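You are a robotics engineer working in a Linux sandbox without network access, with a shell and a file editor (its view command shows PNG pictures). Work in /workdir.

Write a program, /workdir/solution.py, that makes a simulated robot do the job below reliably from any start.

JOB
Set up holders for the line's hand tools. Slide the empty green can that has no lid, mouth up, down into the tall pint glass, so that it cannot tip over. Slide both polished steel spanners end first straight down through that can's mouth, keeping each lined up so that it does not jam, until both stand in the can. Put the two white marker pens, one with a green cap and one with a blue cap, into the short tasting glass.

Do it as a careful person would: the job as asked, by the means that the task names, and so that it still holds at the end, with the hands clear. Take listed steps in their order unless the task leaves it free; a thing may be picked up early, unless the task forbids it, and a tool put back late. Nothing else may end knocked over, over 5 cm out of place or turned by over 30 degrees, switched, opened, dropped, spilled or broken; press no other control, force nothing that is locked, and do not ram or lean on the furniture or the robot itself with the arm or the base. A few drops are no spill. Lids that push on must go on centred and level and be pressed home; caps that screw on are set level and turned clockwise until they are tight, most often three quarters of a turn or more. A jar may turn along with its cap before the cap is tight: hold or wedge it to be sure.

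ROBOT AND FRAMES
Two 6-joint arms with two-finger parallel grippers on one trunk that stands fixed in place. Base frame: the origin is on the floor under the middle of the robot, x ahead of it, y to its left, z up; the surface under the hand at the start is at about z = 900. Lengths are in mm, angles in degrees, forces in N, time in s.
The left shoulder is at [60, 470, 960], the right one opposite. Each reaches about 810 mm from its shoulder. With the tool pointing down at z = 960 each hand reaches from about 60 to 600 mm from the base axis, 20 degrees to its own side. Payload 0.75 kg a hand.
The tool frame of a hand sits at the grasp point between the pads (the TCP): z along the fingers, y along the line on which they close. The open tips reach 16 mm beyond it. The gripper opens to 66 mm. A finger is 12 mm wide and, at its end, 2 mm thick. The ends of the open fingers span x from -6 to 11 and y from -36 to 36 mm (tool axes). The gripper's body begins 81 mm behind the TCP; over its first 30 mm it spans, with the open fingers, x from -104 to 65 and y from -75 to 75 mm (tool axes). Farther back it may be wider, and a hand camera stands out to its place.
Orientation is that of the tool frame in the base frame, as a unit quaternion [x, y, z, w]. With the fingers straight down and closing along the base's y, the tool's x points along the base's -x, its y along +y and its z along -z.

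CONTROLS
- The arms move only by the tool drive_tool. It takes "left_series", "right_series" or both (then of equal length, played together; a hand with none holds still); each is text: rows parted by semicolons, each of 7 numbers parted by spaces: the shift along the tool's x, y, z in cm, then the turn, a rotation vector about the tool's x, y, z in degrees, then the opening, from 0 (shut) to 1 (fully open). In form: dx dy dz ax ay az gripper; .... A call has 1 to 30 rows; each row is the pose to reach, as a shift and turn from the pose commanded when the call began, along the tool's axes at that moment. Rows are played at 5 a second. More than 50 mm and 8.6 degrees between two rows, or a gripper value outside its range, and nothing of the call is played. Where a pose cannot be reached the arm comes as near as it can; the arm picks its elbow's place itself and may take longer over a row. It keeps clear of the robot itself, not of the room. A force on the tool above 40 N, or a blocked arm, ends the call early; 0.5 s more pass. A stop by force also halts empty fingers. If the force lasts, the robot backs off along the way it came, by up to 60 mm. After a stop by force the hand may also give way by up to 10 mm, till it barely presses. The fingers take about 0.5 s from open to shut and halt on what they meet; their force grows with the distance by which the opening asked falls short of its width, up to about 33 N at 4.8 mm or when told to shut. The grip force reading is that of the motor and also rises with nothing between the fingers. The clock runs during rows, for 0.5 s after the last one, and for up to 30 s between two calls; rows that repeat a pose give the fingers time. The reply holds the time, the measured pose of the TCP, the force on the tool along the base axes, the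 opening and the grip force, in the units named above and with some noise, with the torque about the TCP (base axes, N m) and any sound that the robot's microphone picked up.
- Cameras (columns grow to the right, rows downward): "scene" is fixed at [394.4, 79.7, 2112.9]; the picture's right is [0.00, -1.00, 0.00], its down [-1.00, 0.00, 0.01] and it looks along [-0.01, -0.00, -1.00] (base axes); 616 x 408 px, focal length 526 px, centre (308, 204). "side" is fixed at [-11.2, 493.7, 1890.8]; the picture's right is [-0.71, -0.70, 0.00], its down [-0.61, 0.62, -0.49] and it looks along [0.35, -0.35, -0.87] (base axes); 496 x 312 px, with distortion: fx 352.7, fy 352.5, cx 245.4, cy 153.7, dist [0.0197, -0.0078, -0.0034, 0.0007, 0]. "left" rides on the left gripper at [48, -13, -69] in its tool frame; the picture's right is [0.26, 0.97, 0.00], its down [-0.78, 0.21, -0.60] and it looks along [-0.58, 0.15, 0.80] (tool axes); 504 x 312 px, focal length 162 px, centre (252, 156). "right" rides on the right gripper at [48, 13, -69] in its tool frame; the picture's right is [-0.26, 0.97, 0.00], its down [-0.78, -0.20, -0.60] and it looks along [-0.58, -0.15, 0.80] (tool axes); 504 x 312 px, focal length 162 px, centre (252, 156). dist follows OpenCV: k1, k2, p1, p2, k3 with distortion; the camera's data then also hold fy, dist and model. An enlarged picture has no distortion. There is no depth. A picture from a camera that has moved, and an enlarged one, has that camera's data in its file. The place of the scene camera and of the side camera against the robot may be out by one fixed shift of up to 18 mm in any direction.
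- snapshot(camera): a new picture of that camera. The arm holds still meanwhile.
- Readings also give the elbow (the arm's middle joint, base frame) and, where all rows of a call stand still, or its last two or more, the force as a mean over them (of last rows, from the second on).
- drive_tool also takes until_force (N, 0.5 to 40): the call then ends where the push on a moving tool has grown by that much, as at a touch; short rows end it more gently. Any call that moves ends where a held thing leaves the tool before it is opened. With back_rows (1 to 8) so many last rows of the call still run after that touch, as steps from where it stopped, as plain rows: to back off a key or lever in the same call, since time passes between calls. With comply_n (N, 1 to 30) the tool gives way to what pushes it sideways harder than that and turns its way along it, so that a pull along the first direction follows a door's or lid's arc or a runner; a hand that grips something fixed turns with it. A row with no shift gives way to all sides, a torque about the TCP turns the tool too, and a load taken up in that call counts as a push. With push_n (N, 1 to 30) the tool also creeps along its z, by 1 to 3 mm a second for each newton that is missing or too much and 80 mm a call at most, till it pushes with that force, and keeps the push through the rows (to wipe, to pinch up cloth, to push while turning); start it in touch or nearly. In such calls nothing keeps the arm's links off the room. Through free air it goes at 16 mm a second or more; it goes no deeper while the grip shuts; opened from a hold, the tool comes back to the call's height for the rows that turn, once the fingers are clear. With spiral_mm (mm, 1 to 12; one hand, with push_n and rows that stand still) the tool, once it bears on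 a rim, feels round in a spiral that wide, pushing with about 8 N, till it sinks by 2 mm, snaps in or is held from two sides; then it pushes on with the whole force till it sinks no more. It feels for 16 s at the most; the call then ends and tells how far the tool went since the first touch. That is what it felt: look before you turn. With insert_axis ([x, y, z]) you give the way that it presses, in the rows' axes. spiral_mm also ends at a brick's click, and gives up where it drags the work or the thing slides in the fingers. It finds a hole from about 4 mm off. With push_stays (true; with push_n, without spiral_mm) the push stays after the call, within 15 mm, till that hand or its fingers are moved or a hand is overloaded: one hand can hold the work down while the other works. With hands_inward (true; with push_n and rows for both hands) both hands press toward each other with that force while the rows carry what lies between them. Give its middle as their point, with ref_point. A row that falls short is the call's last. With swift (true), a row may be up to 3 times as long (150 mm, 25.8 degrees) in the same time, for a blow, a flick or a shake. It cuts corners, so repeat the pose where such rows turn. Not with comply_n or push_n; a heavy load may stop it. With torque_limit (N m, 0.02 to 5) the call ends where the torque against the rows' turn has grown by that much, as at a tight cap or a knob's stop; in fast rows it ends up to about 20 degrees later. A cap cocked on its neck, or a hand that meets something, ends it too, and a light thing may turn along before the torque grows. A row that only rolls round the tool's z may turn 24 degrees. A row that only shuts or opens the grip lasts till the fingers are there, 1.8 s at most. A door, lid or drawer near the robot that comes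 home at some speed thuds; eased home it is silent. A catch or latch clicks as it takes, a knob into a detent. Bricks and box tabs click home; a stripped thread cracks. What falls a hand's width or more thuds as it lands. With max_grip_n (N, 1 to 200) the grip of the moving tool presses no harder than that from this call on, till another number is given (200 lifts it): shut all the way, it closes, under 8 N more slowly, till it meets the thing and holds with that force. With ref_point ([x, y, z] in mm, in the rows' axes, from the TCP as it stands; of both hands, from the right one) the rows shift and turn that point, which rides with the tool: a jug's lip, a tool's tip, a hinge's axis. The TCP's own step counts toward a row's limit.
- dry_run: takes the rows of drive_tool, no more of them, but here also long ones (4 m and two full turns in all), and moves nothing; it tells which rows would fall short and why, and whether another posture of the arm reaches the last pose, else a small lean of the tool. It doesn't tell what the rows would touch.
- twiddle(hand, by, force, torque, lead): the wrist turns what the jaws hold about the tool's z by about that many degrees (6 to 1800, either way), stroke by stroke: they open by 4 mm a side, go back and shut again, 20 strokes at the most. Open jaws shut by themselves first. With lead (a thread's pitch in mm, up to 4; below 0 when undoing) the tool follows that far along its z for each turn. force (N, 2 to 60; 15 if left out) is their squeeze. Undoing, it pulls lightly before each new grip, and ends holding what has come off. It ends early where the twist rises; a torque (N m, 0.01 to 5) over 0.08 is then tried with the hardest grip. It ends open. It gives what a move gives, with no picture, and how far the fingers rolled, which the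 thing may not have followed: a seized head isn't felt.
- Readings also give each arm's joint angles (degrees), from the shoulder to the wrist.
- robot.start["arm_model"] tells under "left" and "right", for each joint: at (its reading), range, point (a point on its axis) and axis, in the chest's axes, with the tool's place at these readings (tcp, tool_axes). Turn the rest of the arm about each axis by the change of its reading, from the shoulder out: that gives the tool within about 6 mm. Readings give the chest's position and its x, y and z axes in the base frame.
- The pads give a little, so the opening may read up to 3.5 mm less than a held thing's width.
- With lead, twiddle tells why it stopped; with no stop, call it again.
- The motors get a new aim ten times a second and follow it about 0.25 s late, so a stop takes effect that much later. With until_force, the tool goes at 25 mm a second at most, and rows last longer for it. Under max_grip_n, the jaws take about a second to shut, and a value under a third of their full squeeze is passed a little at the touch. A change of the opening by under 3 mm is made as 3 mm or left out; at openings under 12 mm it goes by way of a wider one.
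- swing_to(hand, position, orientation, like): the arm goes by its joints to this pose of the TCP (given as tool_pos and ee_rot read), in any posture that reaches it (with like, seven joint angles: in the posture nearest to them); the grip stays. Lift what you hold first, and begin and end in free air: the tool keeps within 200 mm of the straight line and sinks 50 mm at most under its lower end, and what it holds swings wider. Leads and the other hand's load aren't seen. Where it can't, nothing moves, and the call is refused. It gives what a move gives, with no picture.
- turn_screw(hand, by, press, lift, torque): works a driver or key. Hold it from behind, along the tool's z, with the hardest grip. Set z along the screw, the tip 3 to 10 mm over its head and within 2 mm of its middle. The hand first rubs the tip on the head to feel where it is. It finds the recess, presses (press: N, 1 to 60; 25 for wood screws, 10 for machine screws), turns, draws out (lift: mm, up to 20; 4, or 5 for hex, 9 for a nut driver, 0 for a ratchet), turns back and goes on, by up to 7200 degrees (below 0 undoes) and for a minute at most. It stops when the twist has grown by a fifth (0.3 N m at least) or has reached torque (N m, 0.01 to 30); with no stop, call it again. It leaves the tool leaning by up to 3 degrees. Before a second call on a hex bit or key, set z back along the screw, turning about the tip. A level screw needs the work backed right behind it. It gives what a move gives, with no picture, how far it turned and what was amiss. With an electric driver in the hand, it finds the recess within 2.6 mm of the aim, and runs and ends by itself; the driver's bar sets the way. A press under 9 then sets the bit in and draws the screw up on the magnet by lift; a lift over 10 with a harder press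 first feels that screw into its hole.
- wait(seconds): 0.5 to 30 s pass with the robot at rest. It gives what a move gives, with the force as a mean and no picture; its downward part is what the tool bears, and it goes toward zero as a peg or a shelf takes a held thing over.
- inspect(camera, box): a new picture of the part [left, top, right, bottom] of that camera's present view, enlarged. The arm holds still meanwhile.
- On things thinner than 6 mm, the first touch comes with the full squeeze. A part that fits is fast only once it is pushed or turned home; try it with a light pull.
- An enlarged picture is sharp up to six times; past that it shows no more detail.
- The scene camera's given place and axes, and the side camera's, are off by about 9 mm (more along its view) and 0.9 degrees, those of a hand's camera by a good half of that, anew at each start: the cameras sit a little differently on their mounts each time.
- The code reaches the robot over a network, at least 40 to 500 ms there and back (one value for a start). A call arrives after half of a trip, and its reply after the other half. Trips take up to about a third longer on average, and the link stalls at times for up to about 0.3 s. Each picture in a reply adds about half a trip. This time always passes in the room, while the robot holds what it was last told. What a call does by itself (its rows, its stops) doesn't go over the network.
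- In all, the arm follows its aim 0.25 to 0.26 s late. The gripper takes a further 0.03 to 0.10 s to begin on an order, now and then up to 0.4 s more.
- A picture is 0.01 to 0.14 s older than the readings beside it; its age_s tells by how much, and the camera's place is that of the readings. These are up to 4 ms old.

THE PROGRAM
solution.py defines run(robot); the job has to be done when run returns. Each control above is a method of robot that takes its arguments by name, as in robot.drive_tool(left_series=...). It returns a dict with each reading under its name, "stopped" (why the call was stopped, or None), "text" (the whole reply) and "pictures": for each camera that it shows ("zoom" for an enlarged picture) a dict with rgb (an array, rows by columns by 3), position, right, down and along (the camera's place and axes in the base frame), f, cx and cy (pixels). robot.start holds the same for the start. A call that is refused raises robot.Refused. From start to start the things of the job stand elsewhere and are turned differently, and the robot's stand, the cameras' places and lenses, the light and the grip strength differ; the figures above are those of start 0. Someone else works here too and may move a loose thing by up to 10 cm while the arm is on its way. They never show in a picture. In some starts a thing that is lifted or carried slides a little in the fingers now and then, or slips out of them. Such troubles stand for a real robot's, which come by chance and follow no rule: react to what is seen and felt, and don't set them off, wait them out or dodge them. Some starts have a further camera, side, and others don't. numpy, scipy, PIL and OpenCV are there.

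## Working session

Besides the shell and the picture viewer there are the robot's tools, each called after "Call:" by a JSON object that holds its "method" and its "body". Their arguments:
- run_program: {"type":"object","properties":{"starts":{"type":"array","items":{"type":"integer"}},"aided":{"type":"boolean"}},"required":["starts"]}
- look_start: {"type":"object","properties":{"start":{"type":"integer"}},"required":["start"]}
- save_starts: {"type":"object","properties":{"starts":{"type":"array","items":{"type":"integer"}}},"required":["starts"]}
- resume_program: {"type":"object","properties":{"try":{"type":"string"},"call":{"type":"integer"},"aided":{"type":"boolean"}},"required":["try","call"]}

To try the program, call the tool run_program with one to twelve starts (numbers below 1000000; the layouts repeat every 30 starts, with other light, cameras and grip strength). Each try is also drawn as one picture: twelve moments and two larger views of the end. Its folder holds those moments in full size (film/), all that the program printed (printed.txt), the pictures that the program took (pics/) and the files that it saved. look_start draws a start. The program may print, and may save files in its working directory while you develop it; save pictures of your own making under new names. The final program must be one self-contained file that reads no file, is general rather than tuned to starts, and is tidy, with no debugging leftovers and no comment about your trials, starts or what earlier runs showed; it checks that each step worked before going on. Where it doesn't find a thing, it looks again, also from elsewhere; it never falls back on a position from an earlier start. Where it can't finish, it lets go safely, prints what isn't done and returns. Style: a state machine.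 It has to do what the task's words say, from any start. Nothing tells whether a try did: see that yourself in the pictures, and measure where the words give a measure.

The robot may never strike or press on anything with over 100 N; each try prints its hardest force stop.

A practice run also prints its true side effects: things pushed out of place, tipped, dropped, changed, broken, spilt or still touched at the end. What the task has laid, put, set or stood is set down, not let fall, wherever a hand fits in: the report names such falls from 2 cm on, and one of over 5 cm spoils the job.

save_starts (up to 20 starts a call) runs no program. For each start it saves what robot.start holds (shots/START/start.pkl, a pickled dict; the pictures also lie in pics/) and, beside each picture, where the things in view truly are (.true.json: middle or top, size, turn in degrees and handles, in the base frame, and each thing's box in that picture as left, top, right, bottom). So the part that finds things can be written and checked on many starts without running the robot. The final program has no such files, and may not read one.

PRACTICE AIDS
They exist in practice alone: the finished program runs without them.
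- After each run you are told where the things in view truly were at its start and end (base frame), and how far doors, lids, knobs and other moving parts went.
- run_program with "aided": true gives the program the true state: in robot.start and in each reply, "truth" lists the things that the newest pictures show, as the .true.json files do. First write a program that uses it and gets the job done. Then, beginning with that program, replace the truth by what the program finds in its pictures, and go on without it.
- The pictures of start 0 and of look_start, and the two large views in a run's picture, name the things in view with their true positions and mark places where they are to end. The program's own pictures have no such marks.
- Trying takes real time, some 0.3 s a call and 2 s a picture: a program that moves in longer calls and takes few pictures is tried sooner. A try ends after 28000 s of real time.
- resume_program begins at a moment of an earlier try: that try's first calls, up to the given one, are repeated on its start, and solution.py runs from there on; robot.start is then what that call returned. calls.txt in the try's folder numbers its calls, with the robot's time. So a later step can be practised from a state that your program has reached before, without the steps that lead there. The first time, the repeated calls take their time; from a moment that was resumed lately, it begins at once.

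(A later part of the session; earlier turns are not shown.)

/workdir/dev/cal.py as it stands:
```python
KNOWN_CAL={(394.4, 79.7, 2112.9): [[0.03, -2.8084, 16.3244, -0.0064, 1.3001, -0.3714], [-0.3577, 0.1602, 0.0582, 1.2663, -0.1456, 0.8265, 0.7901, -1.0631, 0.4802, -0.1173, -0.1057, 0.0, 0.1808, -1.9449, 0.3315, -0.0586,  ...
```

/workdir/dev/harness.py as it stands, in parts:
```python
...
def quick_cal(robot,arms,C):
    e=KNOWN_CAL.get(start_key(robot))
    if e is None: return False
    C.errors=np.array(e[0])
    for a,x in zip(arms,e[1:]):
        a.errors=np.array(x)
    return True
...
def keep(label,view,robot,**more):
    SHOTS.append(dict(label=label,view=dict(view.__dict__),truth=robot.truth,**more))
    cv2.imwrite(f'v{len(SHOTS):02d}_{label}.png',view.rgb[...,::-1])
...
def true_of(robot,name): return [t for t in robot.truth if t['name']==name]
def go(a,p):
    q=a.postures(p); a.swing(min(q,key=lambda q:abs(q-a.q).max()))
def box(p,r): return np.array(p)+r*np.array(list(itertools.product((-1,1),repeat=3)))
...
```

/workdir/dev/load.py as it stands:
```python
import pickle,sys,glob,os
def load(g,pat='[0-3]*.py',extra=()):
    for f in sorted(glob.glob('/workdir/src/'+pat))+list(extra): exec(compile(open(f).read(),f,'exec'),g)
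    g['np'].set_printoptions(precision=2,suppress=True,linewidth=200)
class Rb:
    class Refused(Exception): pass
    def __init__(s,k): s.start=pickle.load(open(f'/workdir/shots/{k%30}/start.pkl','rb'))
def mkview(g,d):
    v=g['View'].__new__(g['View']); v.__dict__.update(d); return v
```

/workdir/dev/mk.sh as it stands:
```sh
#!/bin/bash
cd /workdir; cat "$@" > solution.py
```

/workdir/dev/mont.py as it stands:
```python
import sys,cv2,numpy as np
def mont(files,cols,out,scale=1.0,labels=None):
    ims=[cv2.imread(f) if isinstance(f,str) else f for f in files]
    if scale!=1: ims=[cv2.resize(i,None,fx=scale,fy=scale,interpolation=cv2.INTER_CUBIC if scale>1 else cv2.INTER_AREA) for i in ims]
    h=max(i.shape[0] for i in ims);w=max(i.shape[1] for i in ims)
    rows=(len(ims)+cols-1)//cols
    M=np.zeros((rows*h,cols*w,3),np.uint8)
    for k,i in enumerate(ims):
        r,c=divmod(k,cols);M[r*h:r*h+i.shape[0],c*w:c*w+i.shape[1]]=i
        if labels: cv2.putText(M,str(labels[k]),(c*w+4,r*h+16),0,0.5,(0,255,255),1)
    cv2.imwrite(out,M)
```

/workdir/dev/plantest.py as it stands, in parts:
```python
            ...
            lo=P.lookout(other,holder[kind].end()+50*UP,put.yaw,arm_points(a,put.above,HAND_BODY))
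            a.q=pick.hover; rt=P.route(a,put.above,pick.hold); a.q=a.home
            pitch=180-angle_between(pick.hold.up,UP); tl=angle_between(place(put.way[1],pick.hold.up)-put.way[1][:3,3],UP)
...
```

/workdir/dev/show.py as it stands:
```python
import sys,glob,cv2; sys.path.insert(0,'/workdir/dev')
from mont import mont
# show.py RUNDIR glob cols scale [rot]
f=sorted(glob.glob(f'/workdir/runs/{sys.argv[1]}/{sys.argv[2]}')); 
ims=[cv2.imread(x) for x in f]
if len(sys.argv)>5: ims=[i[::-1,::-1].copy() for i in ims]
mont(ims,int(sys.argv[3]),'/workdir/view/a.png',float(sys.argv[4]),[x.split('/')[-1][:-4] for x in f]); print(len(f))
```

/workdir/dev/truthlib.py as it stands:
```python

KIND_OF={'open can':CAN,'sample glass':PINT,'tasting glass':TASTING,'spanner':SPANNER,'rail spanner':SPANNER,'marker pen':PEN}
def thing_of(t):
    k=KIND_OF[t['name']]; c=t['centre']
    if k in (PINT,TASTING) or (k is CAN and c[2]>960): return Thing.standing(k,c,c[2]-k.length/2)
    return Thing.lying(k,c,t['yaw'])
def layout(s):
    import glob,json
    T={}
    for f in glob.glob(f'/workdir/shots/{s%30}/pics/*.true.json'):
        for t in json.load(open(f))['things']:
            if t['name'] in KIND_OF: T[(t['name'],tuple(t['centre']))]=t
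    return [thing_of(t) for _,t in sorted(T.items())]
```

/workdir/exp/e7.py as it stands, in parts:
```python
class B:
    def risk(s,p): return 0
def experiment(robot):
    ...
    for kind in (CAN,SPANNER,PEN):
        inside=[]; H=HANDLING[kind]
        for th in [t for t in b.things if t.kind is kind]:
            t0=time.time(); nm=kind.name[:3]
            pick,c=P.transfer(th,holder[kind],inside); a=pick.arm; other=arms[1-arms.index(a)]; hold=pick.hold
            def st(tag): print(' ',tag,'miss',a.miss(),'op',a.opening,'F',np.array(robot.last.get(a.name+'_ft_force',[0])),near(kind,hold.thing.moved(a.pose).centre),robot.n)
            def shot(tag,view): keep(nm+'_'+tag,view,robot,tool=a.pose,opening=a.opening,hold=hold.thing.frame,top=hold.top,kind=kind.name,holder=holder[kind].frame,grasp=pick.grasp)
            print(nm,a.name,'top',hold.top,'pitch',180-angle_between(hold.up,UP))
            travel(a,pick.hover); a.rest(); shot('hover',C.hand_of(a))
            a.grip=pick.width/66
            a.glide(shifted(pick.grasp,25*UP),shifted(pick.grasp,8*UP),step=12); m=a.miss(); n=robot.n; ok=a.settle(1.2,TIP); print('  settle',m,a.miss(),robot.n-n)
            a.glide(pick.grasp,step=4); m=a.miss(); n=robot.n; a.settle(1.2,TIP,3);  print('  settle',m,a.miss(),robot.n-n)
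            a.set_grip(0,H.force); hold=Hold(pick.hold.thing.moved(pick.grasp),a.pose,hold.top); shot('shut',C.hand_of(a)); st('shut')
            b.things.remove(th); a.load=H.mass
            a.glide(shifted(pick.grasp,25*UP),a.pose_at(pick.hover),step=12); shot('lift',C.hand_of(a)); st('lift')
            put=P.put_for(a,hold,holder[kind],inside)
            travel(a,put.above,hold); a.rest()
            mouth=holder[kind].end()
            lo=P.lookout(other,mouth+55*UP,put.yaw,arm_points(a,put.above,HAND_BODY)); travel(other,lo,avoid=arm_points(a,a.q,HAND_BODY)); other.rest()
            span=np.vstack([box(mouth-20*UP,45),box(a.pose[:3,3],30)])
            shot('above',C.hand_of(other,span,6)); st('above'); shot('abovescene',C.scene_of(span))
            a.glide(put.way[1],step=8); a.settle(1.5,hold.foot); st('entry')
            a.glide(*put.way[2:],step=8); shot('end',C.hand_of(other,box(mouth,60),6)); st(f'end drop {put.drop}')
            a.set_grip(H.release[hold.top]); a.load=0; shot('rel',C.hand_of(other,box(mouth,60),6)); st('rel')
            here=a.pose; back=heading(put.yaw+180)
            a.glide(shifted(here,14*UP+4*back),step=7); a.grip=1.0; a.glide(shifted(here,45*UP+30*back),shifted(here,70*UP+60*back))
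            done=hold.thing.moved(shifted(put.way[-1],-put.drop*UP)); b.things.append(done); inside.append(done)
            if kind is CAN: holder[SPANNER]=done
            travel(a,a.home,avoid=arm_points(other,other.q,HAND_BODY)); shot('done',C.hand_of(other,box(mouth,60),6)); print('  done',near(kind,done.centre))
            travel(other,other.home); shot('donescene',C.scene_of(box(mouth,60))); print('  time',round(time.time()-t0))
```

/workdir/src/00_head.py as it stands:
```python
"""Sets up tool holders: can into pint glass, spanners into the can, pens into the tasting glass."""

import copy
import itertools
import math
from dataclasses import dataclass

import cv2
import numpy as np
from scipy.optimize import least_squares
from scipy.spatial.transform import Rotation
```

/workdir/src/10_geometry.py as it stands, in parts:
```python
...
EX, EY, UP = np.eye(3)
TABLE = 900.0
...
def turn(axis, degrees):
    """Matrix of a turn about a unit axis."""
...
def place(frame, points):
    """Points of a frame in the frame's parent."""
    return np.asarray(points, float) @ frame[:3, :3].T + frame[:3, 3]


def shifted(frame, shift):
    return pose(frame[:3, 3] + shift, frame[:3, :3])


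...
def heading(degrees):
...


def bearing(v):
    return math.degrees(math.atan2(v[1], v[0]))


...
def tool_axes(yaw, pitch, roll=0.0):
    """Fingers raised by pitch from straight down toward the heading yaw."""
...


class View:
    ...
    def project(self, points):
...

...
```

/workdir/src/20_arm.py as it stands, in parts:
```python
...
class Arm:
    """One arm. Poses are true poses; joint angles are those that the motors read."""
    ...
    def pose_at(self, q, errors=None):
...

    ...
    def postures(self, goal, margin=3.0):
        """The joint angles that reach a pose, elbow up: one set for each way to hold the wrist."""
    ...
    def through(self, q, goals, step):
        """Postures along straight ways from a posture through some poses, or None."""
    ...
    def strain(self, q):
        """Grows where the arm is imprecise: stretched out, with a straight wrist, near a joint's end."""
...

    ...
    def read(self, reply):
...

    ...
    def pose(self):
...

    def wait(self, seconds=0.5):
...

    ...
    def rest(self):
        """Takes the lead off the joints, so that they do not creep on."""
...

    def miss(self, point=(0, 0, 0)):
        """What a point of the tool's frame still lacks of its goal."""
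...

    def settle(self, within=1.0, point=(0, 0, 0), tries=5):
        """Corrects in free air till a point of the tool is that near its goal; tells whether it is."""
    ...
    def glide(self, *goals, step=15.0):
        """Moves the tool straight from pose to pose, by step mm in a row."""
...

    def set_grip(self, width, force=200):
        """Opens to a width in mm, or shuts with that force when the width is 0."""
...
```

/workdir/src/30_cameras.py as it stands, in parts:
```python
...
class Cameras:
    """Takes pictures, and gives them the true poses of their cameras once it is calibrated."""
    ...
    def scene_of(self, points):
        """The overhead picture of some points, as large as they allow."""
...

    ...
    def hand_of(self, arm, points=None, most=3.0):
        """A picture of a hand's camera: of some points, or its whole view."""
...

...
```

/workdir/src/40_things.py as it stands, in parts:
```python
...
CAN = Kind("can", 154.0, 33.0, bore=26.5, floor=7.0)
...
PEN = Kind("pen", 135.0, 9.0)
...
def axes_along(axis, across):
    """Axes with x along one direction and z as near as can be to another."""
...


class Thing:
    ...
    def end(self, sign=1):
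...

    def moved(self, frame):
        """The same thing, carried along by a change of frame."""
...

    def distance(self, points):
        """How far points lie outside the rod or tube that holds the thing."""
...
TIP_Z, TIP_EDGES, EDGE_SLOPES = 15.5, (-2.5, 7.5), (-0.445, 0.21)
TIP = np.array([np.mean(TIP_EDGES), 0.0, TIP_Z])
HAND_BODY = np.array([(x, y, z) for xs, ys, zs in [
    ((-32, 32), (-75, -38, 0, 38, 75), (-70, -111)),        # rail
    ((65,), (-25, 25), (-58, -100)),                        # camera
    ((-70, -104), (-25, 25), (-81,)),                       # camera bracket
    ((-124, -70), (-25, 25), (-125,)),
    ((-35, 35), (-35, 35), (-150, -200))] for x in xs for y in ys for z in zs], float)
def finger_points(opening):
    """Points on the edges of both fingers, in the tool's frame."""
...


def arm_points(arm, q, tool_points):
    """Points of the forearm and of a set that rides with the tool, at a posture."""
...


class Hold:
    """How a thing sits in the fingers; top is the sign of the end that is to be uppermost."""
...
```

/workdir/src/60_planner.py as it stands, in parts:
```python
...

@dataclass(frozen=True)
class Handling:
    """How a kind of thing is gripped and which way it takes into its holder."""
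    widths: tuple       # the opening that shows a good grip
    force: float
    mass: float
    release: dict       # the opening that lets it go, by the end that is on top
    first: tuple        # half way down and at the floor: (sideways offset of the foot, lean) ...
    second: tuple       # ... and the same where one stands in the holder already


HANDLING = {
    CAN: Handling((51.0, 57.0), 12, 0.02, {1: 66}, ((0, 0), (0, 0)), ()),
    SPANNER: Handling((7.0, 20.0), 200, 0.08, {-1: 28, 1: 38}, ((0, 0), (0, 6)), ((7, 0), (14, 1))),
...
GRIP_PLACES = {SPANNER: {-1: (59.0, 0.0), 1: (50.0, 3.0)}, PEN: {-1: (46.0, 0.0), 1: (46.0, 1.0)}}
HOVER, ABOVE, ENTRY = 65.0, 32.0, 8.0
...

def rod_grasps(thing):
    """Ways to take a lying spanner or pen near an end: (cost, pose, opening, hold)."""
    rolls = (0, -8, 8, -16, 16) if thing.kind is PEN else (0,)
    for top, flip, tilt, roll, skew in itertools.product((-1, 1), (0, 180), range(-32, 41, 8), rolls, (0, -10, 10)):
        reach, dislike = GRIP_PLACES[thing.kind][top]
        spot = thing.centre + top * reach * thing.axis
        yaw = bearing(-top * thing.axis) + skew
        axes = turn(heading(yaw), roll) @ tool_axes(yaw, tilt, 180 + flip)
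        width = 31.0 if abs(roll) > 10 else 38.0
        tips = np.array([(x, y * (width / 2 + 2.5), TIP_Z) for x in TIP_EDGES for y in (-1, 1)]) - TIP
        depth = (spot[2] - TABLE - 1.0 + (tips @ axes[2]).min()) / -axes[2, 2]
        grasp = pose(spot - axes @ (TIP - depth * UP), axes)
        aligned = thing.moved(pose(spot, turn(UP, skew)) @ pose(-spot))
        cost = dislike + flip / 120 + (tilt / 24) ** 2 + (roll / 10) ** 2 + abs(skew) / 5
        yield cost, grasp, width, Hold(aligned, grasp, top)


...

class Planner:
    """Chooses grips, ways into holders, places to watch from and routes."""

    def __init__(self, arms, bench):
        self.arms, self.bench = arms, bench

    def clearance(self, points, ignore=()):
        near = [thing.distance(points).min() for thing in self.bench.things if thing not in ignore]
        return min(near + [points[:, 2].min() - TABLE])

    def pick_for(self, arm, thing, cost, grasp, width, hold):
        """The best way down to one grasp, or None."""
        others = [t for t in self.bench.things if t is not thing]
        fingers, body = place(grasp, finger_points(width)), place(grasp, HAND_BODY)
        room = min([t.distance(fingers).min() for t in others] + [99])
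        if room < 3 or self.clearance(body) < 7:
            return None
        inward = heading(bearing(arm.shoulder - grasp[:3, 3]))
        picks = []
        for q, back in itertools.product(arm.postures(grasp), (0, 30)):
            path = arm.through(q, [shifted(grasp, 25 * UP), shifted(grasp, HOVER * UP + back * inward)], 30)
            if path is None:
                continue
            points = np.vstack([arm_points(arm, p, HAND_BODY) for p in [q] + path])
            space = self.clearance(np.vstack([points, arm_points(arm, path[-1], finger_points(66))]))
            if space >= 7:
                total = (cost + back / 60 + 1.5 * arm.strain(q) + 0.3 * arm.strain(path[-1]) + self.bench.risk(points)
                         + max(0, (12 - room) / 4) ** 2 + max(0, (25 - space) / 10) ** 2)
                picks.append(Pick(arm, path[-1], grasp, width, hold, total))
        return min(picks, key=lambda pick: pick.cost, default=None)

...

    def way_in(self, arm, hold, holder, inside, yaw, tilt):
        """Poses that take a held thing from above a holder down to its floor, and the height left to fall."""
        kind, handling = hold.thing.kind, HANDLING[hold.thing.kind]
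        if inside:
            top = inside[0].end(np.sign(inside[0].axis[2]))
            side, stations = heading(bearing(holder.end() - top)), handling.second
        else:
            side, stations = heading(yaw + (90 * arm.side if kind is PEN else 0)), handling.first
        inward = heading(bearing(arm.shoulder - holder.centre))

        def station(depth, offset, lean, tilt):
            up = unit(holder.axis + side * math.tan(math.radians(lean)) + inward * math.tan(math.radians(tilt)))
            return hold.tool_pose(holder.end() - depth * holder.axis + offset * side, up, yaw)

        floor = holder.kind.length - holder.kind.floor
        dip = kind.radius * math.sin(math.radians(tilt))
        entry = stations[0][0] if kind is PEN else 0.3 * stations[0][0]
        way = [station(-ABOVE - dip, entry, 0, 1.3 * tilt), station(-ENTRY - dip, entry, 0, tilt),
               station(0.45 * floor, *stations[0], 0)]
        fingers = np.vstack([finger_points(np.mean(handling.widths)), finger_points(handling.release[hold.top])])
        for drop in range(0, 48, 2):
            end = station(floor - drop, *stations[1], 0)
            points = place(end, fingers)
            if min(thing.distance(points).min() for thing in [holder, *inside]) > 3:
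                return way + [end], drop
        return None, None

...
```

View /workdir/view/a.png

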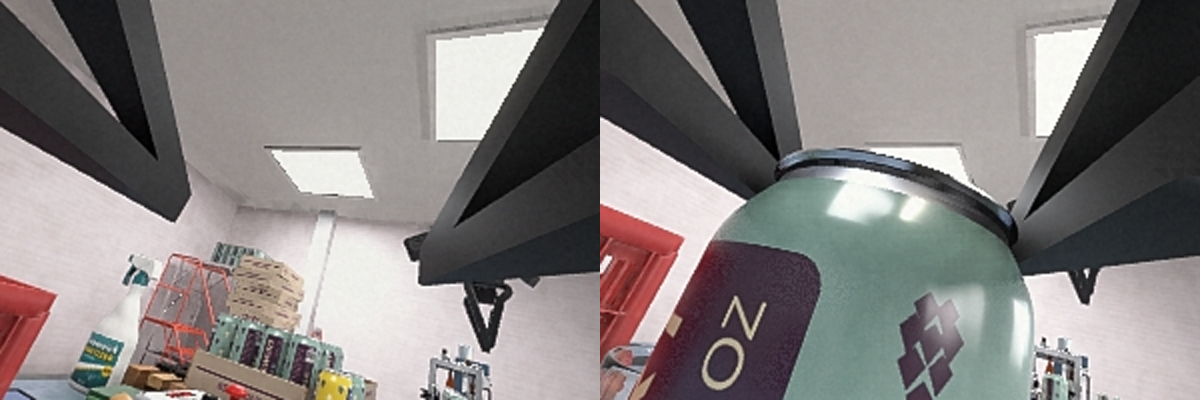

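```bash
cd /workdir; cat > exp/e8.py <<'E'

def experiment(robot):
    L,R=arms=[Arm(robot,'left'),Arm(robot,'right')]; C=Cameras(robot,arms); assert quick_cal(robot,arms,C)
    def can(): return np.array(true_of(robot,'open can')[0]['centre'])
    c=can(); top=c+[0,0,77]; y=bearing(c-L.shoulder)-12
    go(R,pose(top-170*heading(y+100)+[0,0,-20],tool_axes(y+100,80,0))); R.rest()
    first=True
    for pitch,force,beyond,depths in ((78,12,9,(2,4,6,8,10)),(78,200,9,(2,4,6)),(78,5,9,(3,6)),(62,12,5,(3,5,7)),(78,12,20,(3,6))):
        A=tool_axes(y,pitch); edge=A@[-0.21,0,1]; front=heading(y)
        for depth in depths:
            top=can(); top[2]=1054
            G=pose(top-depth*UP+beyond*edge/(edge@front)-A@[7.5,0,15.5],A)
            if first: go(L,shifted(G,[0,0,50])); first=False
            L.glide(shifted(G,[0,0,14])); L.glide(G,step=4); L.settle(0.9,TIP); z0=L.miss()[2]
            L.set_grip(0,force); o=L.opening; z1=L.miss()[2]; keep(f'p{pitch}_f{force}_d{depth}',C.hand_of(R,box(top,30),6),robot,L=L.pose)
            try:
                L.glide(shifted(G,[0,0,10]),step=4); L.wait(2); C.hand_of(R); r=f'lifted {L.pose[2,3]-G[2,3]:.1f} can {can()[2]-977} op {L.opening}'
                L.glide(shifted(G,[0,0,1]),step=4)
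            except Trouble as t: r='LOST'
            L.set_grip(66); C.hand_of(R)
            print(pitch,force,beyond,'depth',round(depth-z0,1),round(depth-z1,1),'op',o,r,flush=True)
            if can()[2]<970: return
E
dev/mk.sh src/[0-46]*.py dev/cal.py dev/harness.py dev/truthlib.py exp/e8.py
```

```text
(no output)
```

Call:
{"method": "run_program", "body": {"starts": [6], "aided": true}}

```text
start 6: the program crashed; ended at 22 s after 11 calls; force stops 0; side effects: none; picture: runs/012_start6/film.png
truly, at the start (base frame, mm): open can middle [379.0, -17.0, 977.0], turned 164.0 degrees; sample glass middle [585.0, 281.0, 975.0], turned 145.0 degrees; spanner middle [416.0, 324.0, 904.0], turned 85.0 degrees; rail spanner middle [327.0, 146.0, 904.0], turned -89.0 degrees; marker pen middle [422.0, -225.0, 909.0], turned -108.0 degrees; tasting glass middle [501.0, -90.0, 946.0], turned -172.0 degrees; marker pen middle [305.0, -197.0, 909.0], turned -108.0 degrees; can tab middle [535.0, -619.0, 1054.0], turned to -0.0 degrees (shut 0.0, open 85.0); pilsner can middle [524.0, -620.0, 978.0], turned -85.0 degrees; can tab middle [520.0, -730.0, 1054.0], turned to -0.0 degrees (shut 0.0, open 85.0); green start button middle [600.0, -443.0, 967.0], slid to -0.0 (shut 0.0, open 5.0); red stop button middle [600.0, -517.0, 967.0], slid to -0.0 (shut 0.0, open 5.0); can tab middle [608.0, -652.0, 1099.0], turned to -0.0 degrees (shut 0.0, open 85.0); dark ale can middle [612.0, -661.0, 1023.0], turned 28.0 degrees; dark ale can middle [524.0, -740.0, 978.0], turned -50.0 degrees; emergency stop middle [665.0, -524.0, 985.0], slid to 0.0 (shut 0.0, open 7.0)
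truly, at the end (base frame, mm): open can middle [390.0, -13.0, 979.0], turned 164.0 degrees; sample glass middle [585.0, 281.0, 975.0], turned 145.0 degrees; spanner middle [416.0, 324.0, 904.0], turned 85.0 degrees; rail spanner middle [327.0, 146.0, 904.0], turned -89.0 degrees; marker pen middle [422.0, -225.0, 909.0], turned -108.0 degrees; tasting glass middle [501.0, -90.0, 946.0], turned -172.0 degrees; marker pen middle [305.0, -197.0, 909.0], turned -108.0 degrees; batch card middle [600.0, -310.0, 901.0], turned 0.0 degrees
truly, parts that move: can tab turns from 0 (shut) to 85 (open) degrees: -0 at the start, -0 to -0 on the way, -0 at the end; can tab turns from 0 (shut) to 85 (open) degrees: -0 at the start, -0 to -0 on the way, -0 at the end; green start button slides from 0 (shut) to 5 (open) mm: -0 at the start, -0 to -0 on the way, -0 at the end; red stop button slides from 0 (shut) to 5 (open) mm: -0 at the start, -0 to -0 on the way, -0 at the end; can tab turns from 0 (shut) to 85 (open) degrees: -0 at the start, -0 to -0 on the way, -0 at the end; emergency stop slides from 0 (shut) to 7 (open) mm: 0 at the start, 0 to 0 on the way, 0 at the end; speed dial turns from -60 (shut) to 60 (open) degrees: 0 at the start, 0 to 0 on the way, 0 at the end
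Traceback (most recent call last):
  File "solution.py", line 931, in run
    try: experiment(Spy(robot))
         ~~~~~~~~~~^^^^^^^^^^^^
  File "solution.py", line 960, in experiment
    L.set_grip(0,force); o=L.opening; z1=L.miss()[2]; keep(f'p{pitch}_f{force}_d{depth}',C.hand_of(R,box(top,30),6),robot,L=L.pose)
    ~~~~~~~~~~^^^^^^^^^
  File "solution.py", line 384, in set_grip
    self.play([self.command] * (7 if width == 0 else 3), max_grip_n=force)
    ~~~~~~~~~^^^^^^^^^^^^^^^^^^^^^^^^^^^^^^^^^^^^^^^^^^^^^^^^^^^^^^^^^^^^^
  File "solution.py", line 322, in play
    self.check_stop()
    ~~~~~~~~~~~~~~~^^
  File "solution.py", line 302, in check_stop
    raise Trouble(f"the {self.name} arm was stopped: {self.stopped}")
<run_path>.Trouble: the left arm was stopped: stopped in row 7 (left hand): the held thing left the tool; the commanded pose is now the measured one
```

```bash
cd /workdir; python3 - <<'E'
s=open('exp/e8.py').read()
s=s.replace("((78,12,9,(2,4,6,8,10)),(78,200,9,(2,4,6)),(78,5,9,(3,6)),(62,12,5,(3,5,7)),(78,12,20,(3,6)))","((78,12,9,(13,11,9,7,5.5)),(78,200,9,(10,7)),(78,5,9,(10,7)),(62,12,5,(10,7,5)),(78,12,20,(10,7)))")
s=s.replace("""            L.set_grip(0,force); o=L.opening; z1=L.miss()[2]; keep(f'p{pitch}_f{force}_d{depth}',C.hand_of(R,box(top,30),6),robot,L=L.pose)
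            try:
""","""            o=z1=0
            try:
                L.set_grip(0,force); o=L.opening; z1=L.miss()[2]; keep(f'p{pitch}_f{force}_d{depth}',C.hand_of(R,box(top,30),6),robot,L=L.pose)
""").replace("L.set_grip(66); C.hand_of(R)","L.set_grip(66); L.wait(1); C.hand_of(R)")
open('exp/e8.py','w').write(s)
E
dev/mk.sh src/[0-46]*.py dev/cal.py dev/harness.py dev/truthlib.py exp/e8.py
```

```text
(no output)
```

Call:
{"method": "run_program", "body": {"starts": [6], "aided": true}}

```text
start 6: the program ran to its end; ended at 330 s after 186 calls; force stops 0; side effects: empty broken; picture: runs/013_start6/film.png
truly, at the start (base frame, mm): open can middle [379.0, -17.0, 977.0], turned 164.0 degrees; sample glass middle [585.0, 281.0, 975.0], turned 145.0 degrees; spanner middle [416.0, 324.0, 904.0], turned 85.0 degrees; rail spanner middle [327.0, 146.0, 904.0], turned -89.0 degrees; marker pen middle [422.0, -225.0, 909.0], turned -108.0 degrees; tasting glass middle [501.0, -90.0, 946.0], turned -172.0 degrees; marker pen middle [305.0, -197.0, 909.0], turned -108.0 degrees; can tab middle [535.0, -619.0, 1054.0], turned to -0.0 degrees (shut 0.0, open 85.0); pilsner can middle [524.0, -620.0, 978.0], turned -85.0 degrees; can tab middle [520.0, -730.0, 1054.0], turned to -0.0 degrees (shut 0.0, open 85.0); green start button middle [600.0, -443.0, 967.0], slid to -0.0 (shut 0.0, open 5.0); red stop button middle [600.0, -517.0, 967.0], slid to -0.0 (shut 0.0, open 5.0); can tab middle [608.0, -652.0, 1099.0], turned to -0.0 degrees (shut 0.0, open 85.0); dark ale can middle [612.0, -661.0, 1023.0], turned 28.0 degrees; dark ale can middle [524.0, -740.0, 978.0], turned -50.0 degrees; emergency stop middle [665.0, -524.0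, 985.0], slid to 0.0 (shut 0.0, open 7.0)
truly, at the end (base frame, mm): open can middle [405.0, -26.0, 977.0], turned 164.0 degrees; sample glass middle [585.0, 281.0, 975.0], turned 145.0 degrees; spanner middle [416.0, 324.0, 904.0], turned 85.0 degrees; rail spanner middle [327.0, 146.0, 904.0], turned -89.0 degrees; marker pen middle [422.0, -225.0, 909.0], turned -108.0 degrees; tasting glass middle [501.0, -90.0, 946.0], turned -172.0 degrees; marker pen middle [305.0, -197.0, 909.0], turned -108.0 degrees; batch card middle [600.0, -310.0, 901.0], turned 0.0 degrees; rubber stamp middle [709.0, -325.0, 939.0], turned -90.0 degrees
truly, parts that move: can tab turns from 0 (shut) to 85 (open) degrees: -0 at the start, -0 to -0 on the way, -0 at the end; can tab turns from 0 (shut) to 85 (open) degrees: -0 at the start, -0 to -0 on the way, -0 at the end; green start button slides from 0 (shut) to 5 (open) mm: -0 at the start, -0 to -0 on the way, -0 at the end; red stop button slides from 0 (shut) to 5 (open) mm: -0 at the start, -0 to -0 on the way, -0 at the end; can tab turns from 0 (shut) to 85 (open) degrees: -0 at the start, -0 to -0 on the way, -0 at the end; emergency stop slides from 0 (shut) to 7 (open) mm: 0 at the start, 0 to 0 on the way, 0 at the end; speed dial turns from -60 (shut) to 60 (open) degrees: 0 at the start, 0 to 0 on the way, 0 at the end
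78 12 9 depth 13.5 13.9 op 58.4 LOST
78 12 9 depth 11.5 12.0 op 57.1 LOST
78 12 9 depth 8.3 10.2 op 55.6 LOST
78 12 9 depth 6.7 7.4 op 54.8 LOST
78 12 9 depth 6.2 7.3 op 52.7 LOST
78 200 9 depth 17.2 22.6 op 0.0 lifted 14.9 can 0.0 op 0.0
78 200 9 depth 7.1 8.7 op 41.8 LOST
78 5 9 depth 12.9 14.8 op 40.3 lifted 16.3 can 13.0 op 40.3
78 5 9 depth 6.5 7.2 op 41.4 lifted 10.8 can 12.0 op 41.4
62 12 5 depth 9.8 10.8 op 42.8 lifted 12.5 can 13.0 op 42.8
62 12 5 depth 7.1 7.5 op 41.2 lifted 12.0 can 12.0 op 41.2
62 12 5 depth 5.4 6.5 op 39.7 lifted 10.6 can 10.0 op 39.7
78 12 20 depth 10.7 11.1 op 38.6 lifted 9.1 can 9.0 op 38.4
78 12 20 depth 7.2 7.5 op 37.4 lifted 9.7 can 10.0 op 37.4
```

```bash
cd /workdir; python3 dev/show.py 013_start6 'v0[1-8]*.png' 4 0.8 rot
```

```text
8
```

View /workdir/view/a.png

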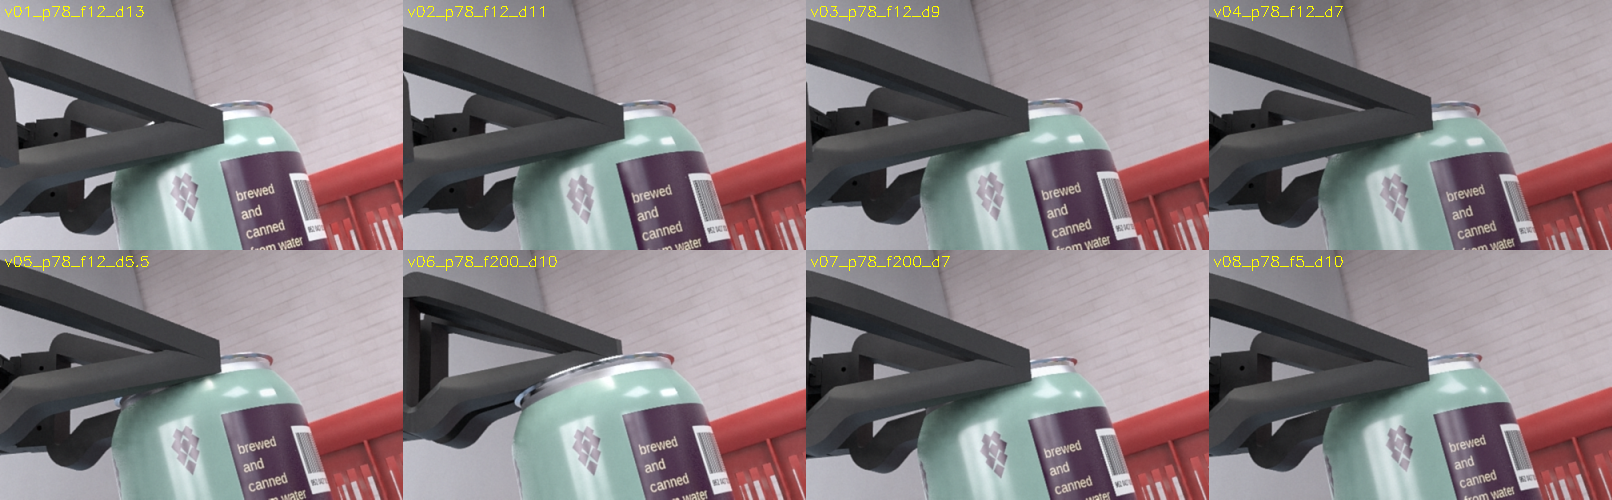

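```bash
cd /workdir
cat > exp/e8.py <<'E'

def experiment(robot):
    L,R=arms=[Arm(robot,'left'),Arm(robot,'right')]; C=Cameras(robot,arms); assert quick_cal(robot,arms,C)
    def can(): return np.array(true_of(robot,'open can')[0]['centre'])
    c=can(); top=c+[0,0,77]; y=bearing(c-L.shoulder)-12
    go(R,pose(top-190*heading(y+100)+[0,0,-20],tool_axes(y+100,80,0))); R.rest()
    first=True
    for pitch,force,beyond,side in ((90,6,36,0),(90,6,28,0),(90,6,20,0),(90,6,12,0),(90,6,28,4),(90,6,28,-4),(82,6,28,0),(90,10,28,0),(90,14,28,0),(90,18,28,0),(90,24,28,0)):
        A=tool_axes(y,pitch); edge=A@[-0.21,0,1]; front=heading(y)
        top=can(); top[2]=1054; c0=can()
        G=pose(top-37*UP+beyond*edge/(edge@front)-A@[7.5,0,15.5]+side*heading(y+90),A)
        if first: go(L,shifted(G,[0,0,90])); first=False
        L.glide(shifted(G,[0,0,50])); L.settle(1.0,TIP); L.glide(G,step=6); m=L.miss(); C.hand_of(R); t=true_of(robot,'open can')[0]
        o=0
        try:
            L.set_grip(0,force); o=L.opening; keep(f'p{pitch}_f{force}_b{beyond}',C.hand_of(R,box(top-20*UP-30*front,60),6),robot,L=L.pose); c1=can()
            L.glide(shifted(G,[0,0,10]),step=4); L.wait(2); C.hand_of(R); r=f'lifted {L.pose[2,3]-G[2,3]:.1f} can {can()[2]-977} op {L.opening}'
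            L.glide(shifted(G,[0,0,-1]),step=4)
        except Trouble as e: r='LOST'
        L.set_grip(66); L.glide(shifted(G,[0,0,50]),step=8); C.hand_of(R)
        print(pitch,force,beyond,side,'miss',m,'moved',t['centre']-c0,t['tilt'],'shut',c1-c0,'op',o,r,flush=True)
        if can()[2]<970: return
E
dev/mk.sh src/[0-46]*.py dev/cal.py dev/harness.py dev/truthlib.py exp/e8.py
```

```text
(no output)
```

Call:
{"method": "run_program", "body": {"starts": [6], "aided": true}}

```text
start 6: the program ran to its end; ended at 294 s after 165 calls; force stops 0; side effects: empty broken; picture: runs/014_start6/film.png
truly, at the start (base frame, mm): open can middle [379.0, -17.0, 977.0], turned 164.0 degrees; sample glass middle [585.0, 281.0, 975.0], turned 145.0 degrees; spanner middle [416.0, 324.0, 904.0], turned 85.0 degrees; rail spanner middle [327.0, 146.0, 904.0], turned -89.0 degrees; marker pen middle [422.0, -225.0, 909.0], turned -108.0 degrees; tasting glass middle [501.0, -90.0, 946.0], turned -172.0 degrees; marker pen middle [305.0, -197.0, 909.0], turned -108.0 degrees; can tab middle [535.0, -619.0, 1054.0], turned to -0.0 degrees (shut 0.0, open 85.0); pilsner can middle [524.0, -620.0, 978.0], turned -85.0 degrees; can tab middle [520.0, -730.0, 1054.0], turned to -0.0 degrees (shut 0.0, open 85.0); green start button middle [600.0, -443.0, 967.0], slid to -0.0 (shut 0.0, open 5.0); red stop button middle [600.0, -517.0, 967.0], slid to -0.0 (shut 0.0, open 5.0); can tab middle [608.0, -652.0, 1099.0], turned to -0.0 degrees (shut 0.0, open 85.0); dark ale can middle [612.0, -661.0, 1023.0], turned 28.0 degrees; dark ale can middle [524.0, -740.0, 978.0], turned -50.0 degrees; emergency stop middle [665.0, -524.0, 985.0], slid to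 0.0 (shut 0.0, open 7.0)
truly, at the end (base frame, mm): open can middle [424.0, 0.0, 977.0], turned 163.0 degrees; sample glass middle [585.0, 281.0, 975.0], turned 145.0 degrees; spanner middle [416.0, 324.0, 904.0], turned 85.0 degrees; rail spanner middle [327.0, 146.0, 904.0], turned -89.0 degrees; marker pen middle [422.0, -225.0, 909.0], turned -108.0 degrees; tasting glass middle [501.0, -90.0, 946.0], turned -172.0 degrees; marker pen middle [305.0, -197.0, 909.0], turned -108.0 degrees; batch card middle [600.0, -310.0, 901.0], turned 0.0 degrees; rubber stamp middle [709.0, -325.0, 939.0], turned -90.0 degrees
truly, parts that move: can tab turns from 0 (shut) to 85 (open) degrees: -0 at the start, -0 to -0 on the way, -0 at the end; can tab turns from 0 (shut) to 85 (open) degrees: -0 at the start, -0 to -0 on the way, -0 at the end; green start button slides from 0 (shut) to 5 (open) mm: -0 at the start, -0 to -0 on the way, -0 at the end; red stop button slides from 0 (shut) to 5 (open) mm: -0 at the start, -0 to -0 on the way, -0 at the end; can tab turns from 0 (shut) to 85 (open) degrees: -0 at the start, -0 to -0 on the way, -0 at the end; emergency stop slides from 0 (shut) to 7 (open) mm: 0 at the start, 0 to 0 on the way, 0 at the end; speed dial turns from -60 (shut) to 60 (open) degrees: 0 at the start, 0 to 0 on the way, 0 at the end
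90 6 36 0 miss [-0.2 -0.7 -1.5] moved [1. 1. 0.] 0 shut [3. 1. 1.] op 57.3 lifted 10.7 can 10.0 op 57.3
90 6 28 0 miss [-0.1 -0.8 -0.5] moved [2. 1. 0.] 0 shut [3. 2. 1.] op 58.6 lifted 8.0 can 8.0 op 58.6
90 6 20 0 miss [ 0.1 -1.  -0. ] moved [3. 1. 0.] 0 shut [4. 2. 0.] op 60.9 lifted 8.6 can 9.0 op 60.9
90 6 12 0 miss [-2.1  0.   0.2] moved [5. 2. 0.] 0 shut [5. 5. 0.] op 61.7 lifted 7.3 can 9.0 op 61.7
90 6 28 4 miss [ 1.2  1.3 -1.2] moved [4. 2. 0.] 0 shut [7. 3. 0.] op 58.8 lifted 9.3 can 8.0 op 58.8
90 6 28 -4 miss [ 0.5  0.6 -2.2] moved [0. 0. 0.] 0 shut [1. 0. 0.] op 58.8 lifted 10.3 can 8.0 op 58.8
82 6 28 0 miss [1.1 0.1 0.7] moved [2. 1. 0.] 0 shut [3. 1. 1.] op 58.8 lifted 9.2 can 10.0 op 58.8
90 10 28 0 miss [0.6 1.4 1.3] moved [2. 1. 0.] 0 shut [4. 2. 0.] op 58.4 lifted 8.6 can 9.0 op 58.4
90 14 28 0 miss [-0.   0.2 -0.9] moved [2. 0. 0.] 0 shut [4. 2. 0.] op 55.6 lifted 12.5 can 11.0 op 55.6
90 18 28 0 miss [-1.5 -1.   1.5] moved [2. 0. 0.] 0 shut [5. 2. 0.] op 52.3 lifted 9.4 can 12.0 op 51.4
90 24 28 0 miss [0.2 0.4 1.5] moved [0. 0. 0.] 0 shut [5. 2. 1.] op 45.6 lifted 9.2 can 12.0 op 45.4
```

```bash
cd /workdir; cat > /tmp/f.py <<'E'
import sys; sys.path.insert(0,'/workdir/dev')
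from load import *; from mont import mont
load(globals(),pat='[0-4]*.py')
d=pickle.load(open('/workdir/runs/014_start6/log.pkl','rb'))['shots']
ims=[]
for s in (d[1],d[6]):
    v=mkview(globals(),s['view']); im=cv2.resize(v.rgb[...,::-1],None,fx=1.6,fy=1.6,interpolation=cv2.INTER_CUBIC).copy()
    T=s['L']
    for pts,col in ((finger_points(58.6),(0,255,255)),(HAND_BODY,(0,0,255)),(np.array([[48,-13,-69.]]),(255,0,255))):
        for p in v.project(place(T,pts))*1.6: cv2.circle(im,tuple(int(round(c)) for c in p),2,col,-1)
    ims.append(im[::-1,::-1].copy())
mont(ims,2,'/workdir/view/a.png')
E
python3 /tmp/f.py
```

```text
(no output)
```

View /workdir/view/a.png

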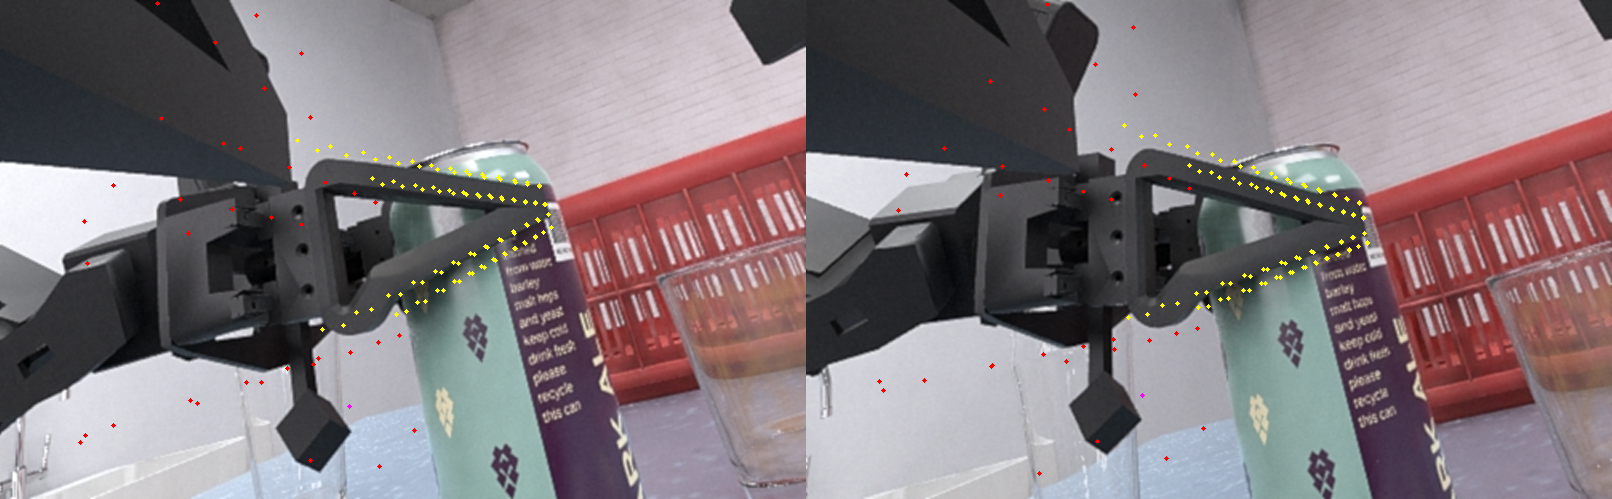

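```bash
cd /workdir
python3 - <<'E'
p='src/40_things.py'; s=open(p).read()
s=s.replace("(-75, -38, 0, 38, 75), (-70, -111))","(-75, -38, 0, 38, 75), (-75, -111))").replace("((65,), (-25, 25), (-58, -100))","((65,), (-25, 25), (-72, -105))")
open(p,'w').write(s)
p='src/60_planner.py'; s=open(p).read()
s=s.replace("CAN: Handling((51.0, 57.0), 12,","CAN: Handling((53.0, 63.0), 4.5,")
a=s.index("@dataclass\nclass Pick"); b=s.index("@dataclass\nclass Put")
s=s[:a]+'''@dataclass
class Pick:
    cost: float
    way: list               # poses: hover, near, grasp
    lift: np.ndarray        # pose
    width: float
    hold: Hold
    arm: Arm = None
    hover: np.ndarray = None    # posture


'''+s[b:]
a=s.index("def rod_grasps"); b=s.index("class Planner")
s=s[:a]+'''def rod_picks(thing, inward):
    """Ways to take a lying spanner or pen from above, near one of its ends."""
    rolls = (0, -8, 8, -16, 16) if thing.kind is PEN else (0,)
    for top, flip, tilt, roll, skew in itertools.product((-1, 1), (0, 180), range(-32, 41, 8), rolls, (0, -10, 10)):
        reach, dislike = GRIP_PLACES[thing.kind][top]
        spot = thing.centre + top * reach * thing.axis
        yaw = bearing(-top * thing.axis) + skew
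        axes = turn(heading(yaw), roll) @ tool_axes(yaw, tilt, 180 + flip)
        width = 31.0 if abs(roll) > 10 else 38.0
        tips = np.array([(x, y * (width / 2 + 2.5), TIP_Z) for x in TIP_EDGES for y in (-1, 1)]) - TIP
        depth = (spot[2] - TABLE - 1.0 + (tips @ axes[2]).min()) / -axes[2, 2]
        grasp = pose(spot - axes @ (TIP - depth * UP), axes)
        hold = Hold(thing.moved(pose(spot, turn(UP, skew)) @ pose(-spot)), grasp, top)
        cost = dislike + flip / 120 + (tilt / 24) ** 2 + (roll / 10) ** 2 + abs(skew) / 5
        for back in (0, 30):
            hover = shifted(grasp, HOVER * UP + back * inward)
            yield Pick(cost + back / 60, [hover, shifted(grasp, 20 * UP), grasp], hover, width, hold)


def can_picks(can, inward):
    """Ways to take the can by its body. Only deep in the fingers is the gap wide enough, so they come over its neck."""
    if can.upright:
        fronts, beyond = [(abs(off) / 30, heading(bearing(-inward) + off)) for off in range(-45, 46, 15)], 31
    else:
        fronts, beyond = [(0.0, -UP)], 27
    for (dislike, front), side, pitch in itertools.product(fronts, (1, 0), (74, 82, 90, 98)):
        front = axes_along(can.axis, front)[:, 2]
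        axes = np.column_stack([front, np.cross(can.axis, front), can.axis]) @ tool_axes(0, pitch, 0 if side else 180)
        edge = axes @ [-EDGE_SLOPES[side], 0, 1]
        corner = can.end() - 35 * can.axis + beyond * edge / (edge @ front)
        grasp = pose(corner - axes @ [TIP_EDGES[side], 0, TIP_Z], axes)
        near = shifted(grasp, 48 * can.axis)
        yield Pick(dislike + (1 - side) * 2 + ((pitch - 86) / 10) ** 2, [shifted(near, -85 * front), near, grasp],
                   shifted(grasp, HOVER * UP), 66.0, Hold(can, grasp, 1))


'''+s[b:]
a=s.index("    def pick_for"); b=s.index("    def way_in")
s=s[:a]+'''    def rate(self, pick, arm, thing):
        """Fills in how an arm does a pick and what that adds to its cost; tells whether it can."""
        hover, near, grasp = pick.way
        for q in arm.postures(grasp):
            back, up = arm.through(q, [near, hover], 40), arm.through(q, [pick.lift], 40)
            if back is None or up is None:
                continue
            fingers = np.vstack([place(at, finger_points(pick.width)) for at in (near, grasp)])
            room = min([other.distance(fingers).min() for other in self.bench.things if other is not thing] + [99])
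            points = np.vstack([arm_points(arm, p, HAND_BODY) for p in [q] + back + up])
            space = self.clearance(np.vstack([points, place(hover, finger_points(66))]))
            if room > 3 and space > 7:
                pick.arm, pick.hover = arm, back[-1]
                pick.cost += (1.5 * max(arm.strain(q), arm.strain(back[0])) + 0.3 * arm.strain(pick.hover)
                              + max(0, (12 - room) / 4) ** 2 + max(0, (25 - space) / 10) ** 2 + self.bench.risk(points))
                return True
        return False

    def picks(self, thing):
        """The picks that one arm or the other can do, the cheapest first."""
        waiting = []
        for arm in self.arms:
            inward = heading(bearing(arm.shoulder - thing.centre))
            waiting += [(pick, arm) for pick in (can_picks if thing.kind is CAN else rod_picks)(thing, inward)]
        rated = []
        for pick, arm in sorted(waiting, key=lambda entry: entry[0].cost):
            while rated and rated[0].cost <= pick.cost:
                yield rated.pop(0)
            if self.rate(pick, arm, thing):
                bisect.insort(rated, pick, key=lambda pick: pick.cost)
        yield from rated

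'''+s[b:]
open(p,'w').write(s)
p='src/00_head.py'; s=open(p).read()
s=s.replace("import copy\n","import bisect\nimport copy\n")
open(p,'w').write(s)
p='dev/plantest.py'; s=open(p).read()
s=s.replace("a.q=pick.hover;","a.q=a.through(pick.hover,pick.way[1:]+[pick.lift],20)[-1];")
open(p,'w').write(s)
p='exp/e7.py'; s=open(p).read()
s=s.replace("pick.grasp","pick.way[-1]").replace("a.glide(shifted(pick.way[-1],25*UP),shifted(pick.way[-1],8*UP),step=12)","a.glide(pick.way[1],step=12)")
s=s.replace("a.glide(shifted(pick.way[-1],25*UP),a.pose_at(pick.hover),step=12)","a.glide(pick.lift,step=12)")
s=s.replace("a.glide(shifted(here,14*UP+4*back),step=7); a.grip=1.0; a.glide(shifted(here,45*UP+30*back),shifted(here,70*UP+60*back))",
 "up=50 if kind is CAN else 14; a.glide(shifted(here,up*UP),step=7); a.grip=1.0; a.glide(shifted(here,(up+25)*UP+40*back),shifted(here,(up+40)*UP+70*back))")
s=s.replace("shot('hover',C.hand_of(a))","shot('hover',C.hand_of(a)); shot('hoverscene',C.scene_of(box(th.centre,90)))")
open(p,'w').write(s)
E
python3 dev/plantest.py 6 17 28
dev/mk.sh src/[0-46]*.py dev/cal.py dev/harness.py dev/truthlib.py exp/e7.py
```

```text
 6 |can l+1 0+1 p82 t0 y-12 d0 r2 |spa l-1 1+0 p66 t0 y0 d4 r2 |spa l-1 0+2 p82 t0 y-12 d12 r2 |pen r-1 0+0 p90 t0 y0 d0 r2 |pen r-1 0+0 p106 t0 y0 d0 r3 3s
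17 |can l+1 0+3 p90 t4 y12 d0 r2 |spa l-1 0+5 p82 t4 y0 d10 r2 |spa l-1 0+6 p90 t4 y-12 d14 r2 |pen r+1 1+0 p90 t0 y0 d0 r2 |pen r-1 0+0 p90 t0 y0 d0 r2 10s
28 |can l+1 0+2 p90 t0 y12 d0 r3 |spa r-1 0+3 p82 t4 y0 d10 r3 |spa l-1 2+21 p98 t4 y24 d20 r2 |pen r-1 0+0 p90 t0 y0 d0 r2 |pen r-1 0+0 p90 t0 y0 d0 r2 10s
```

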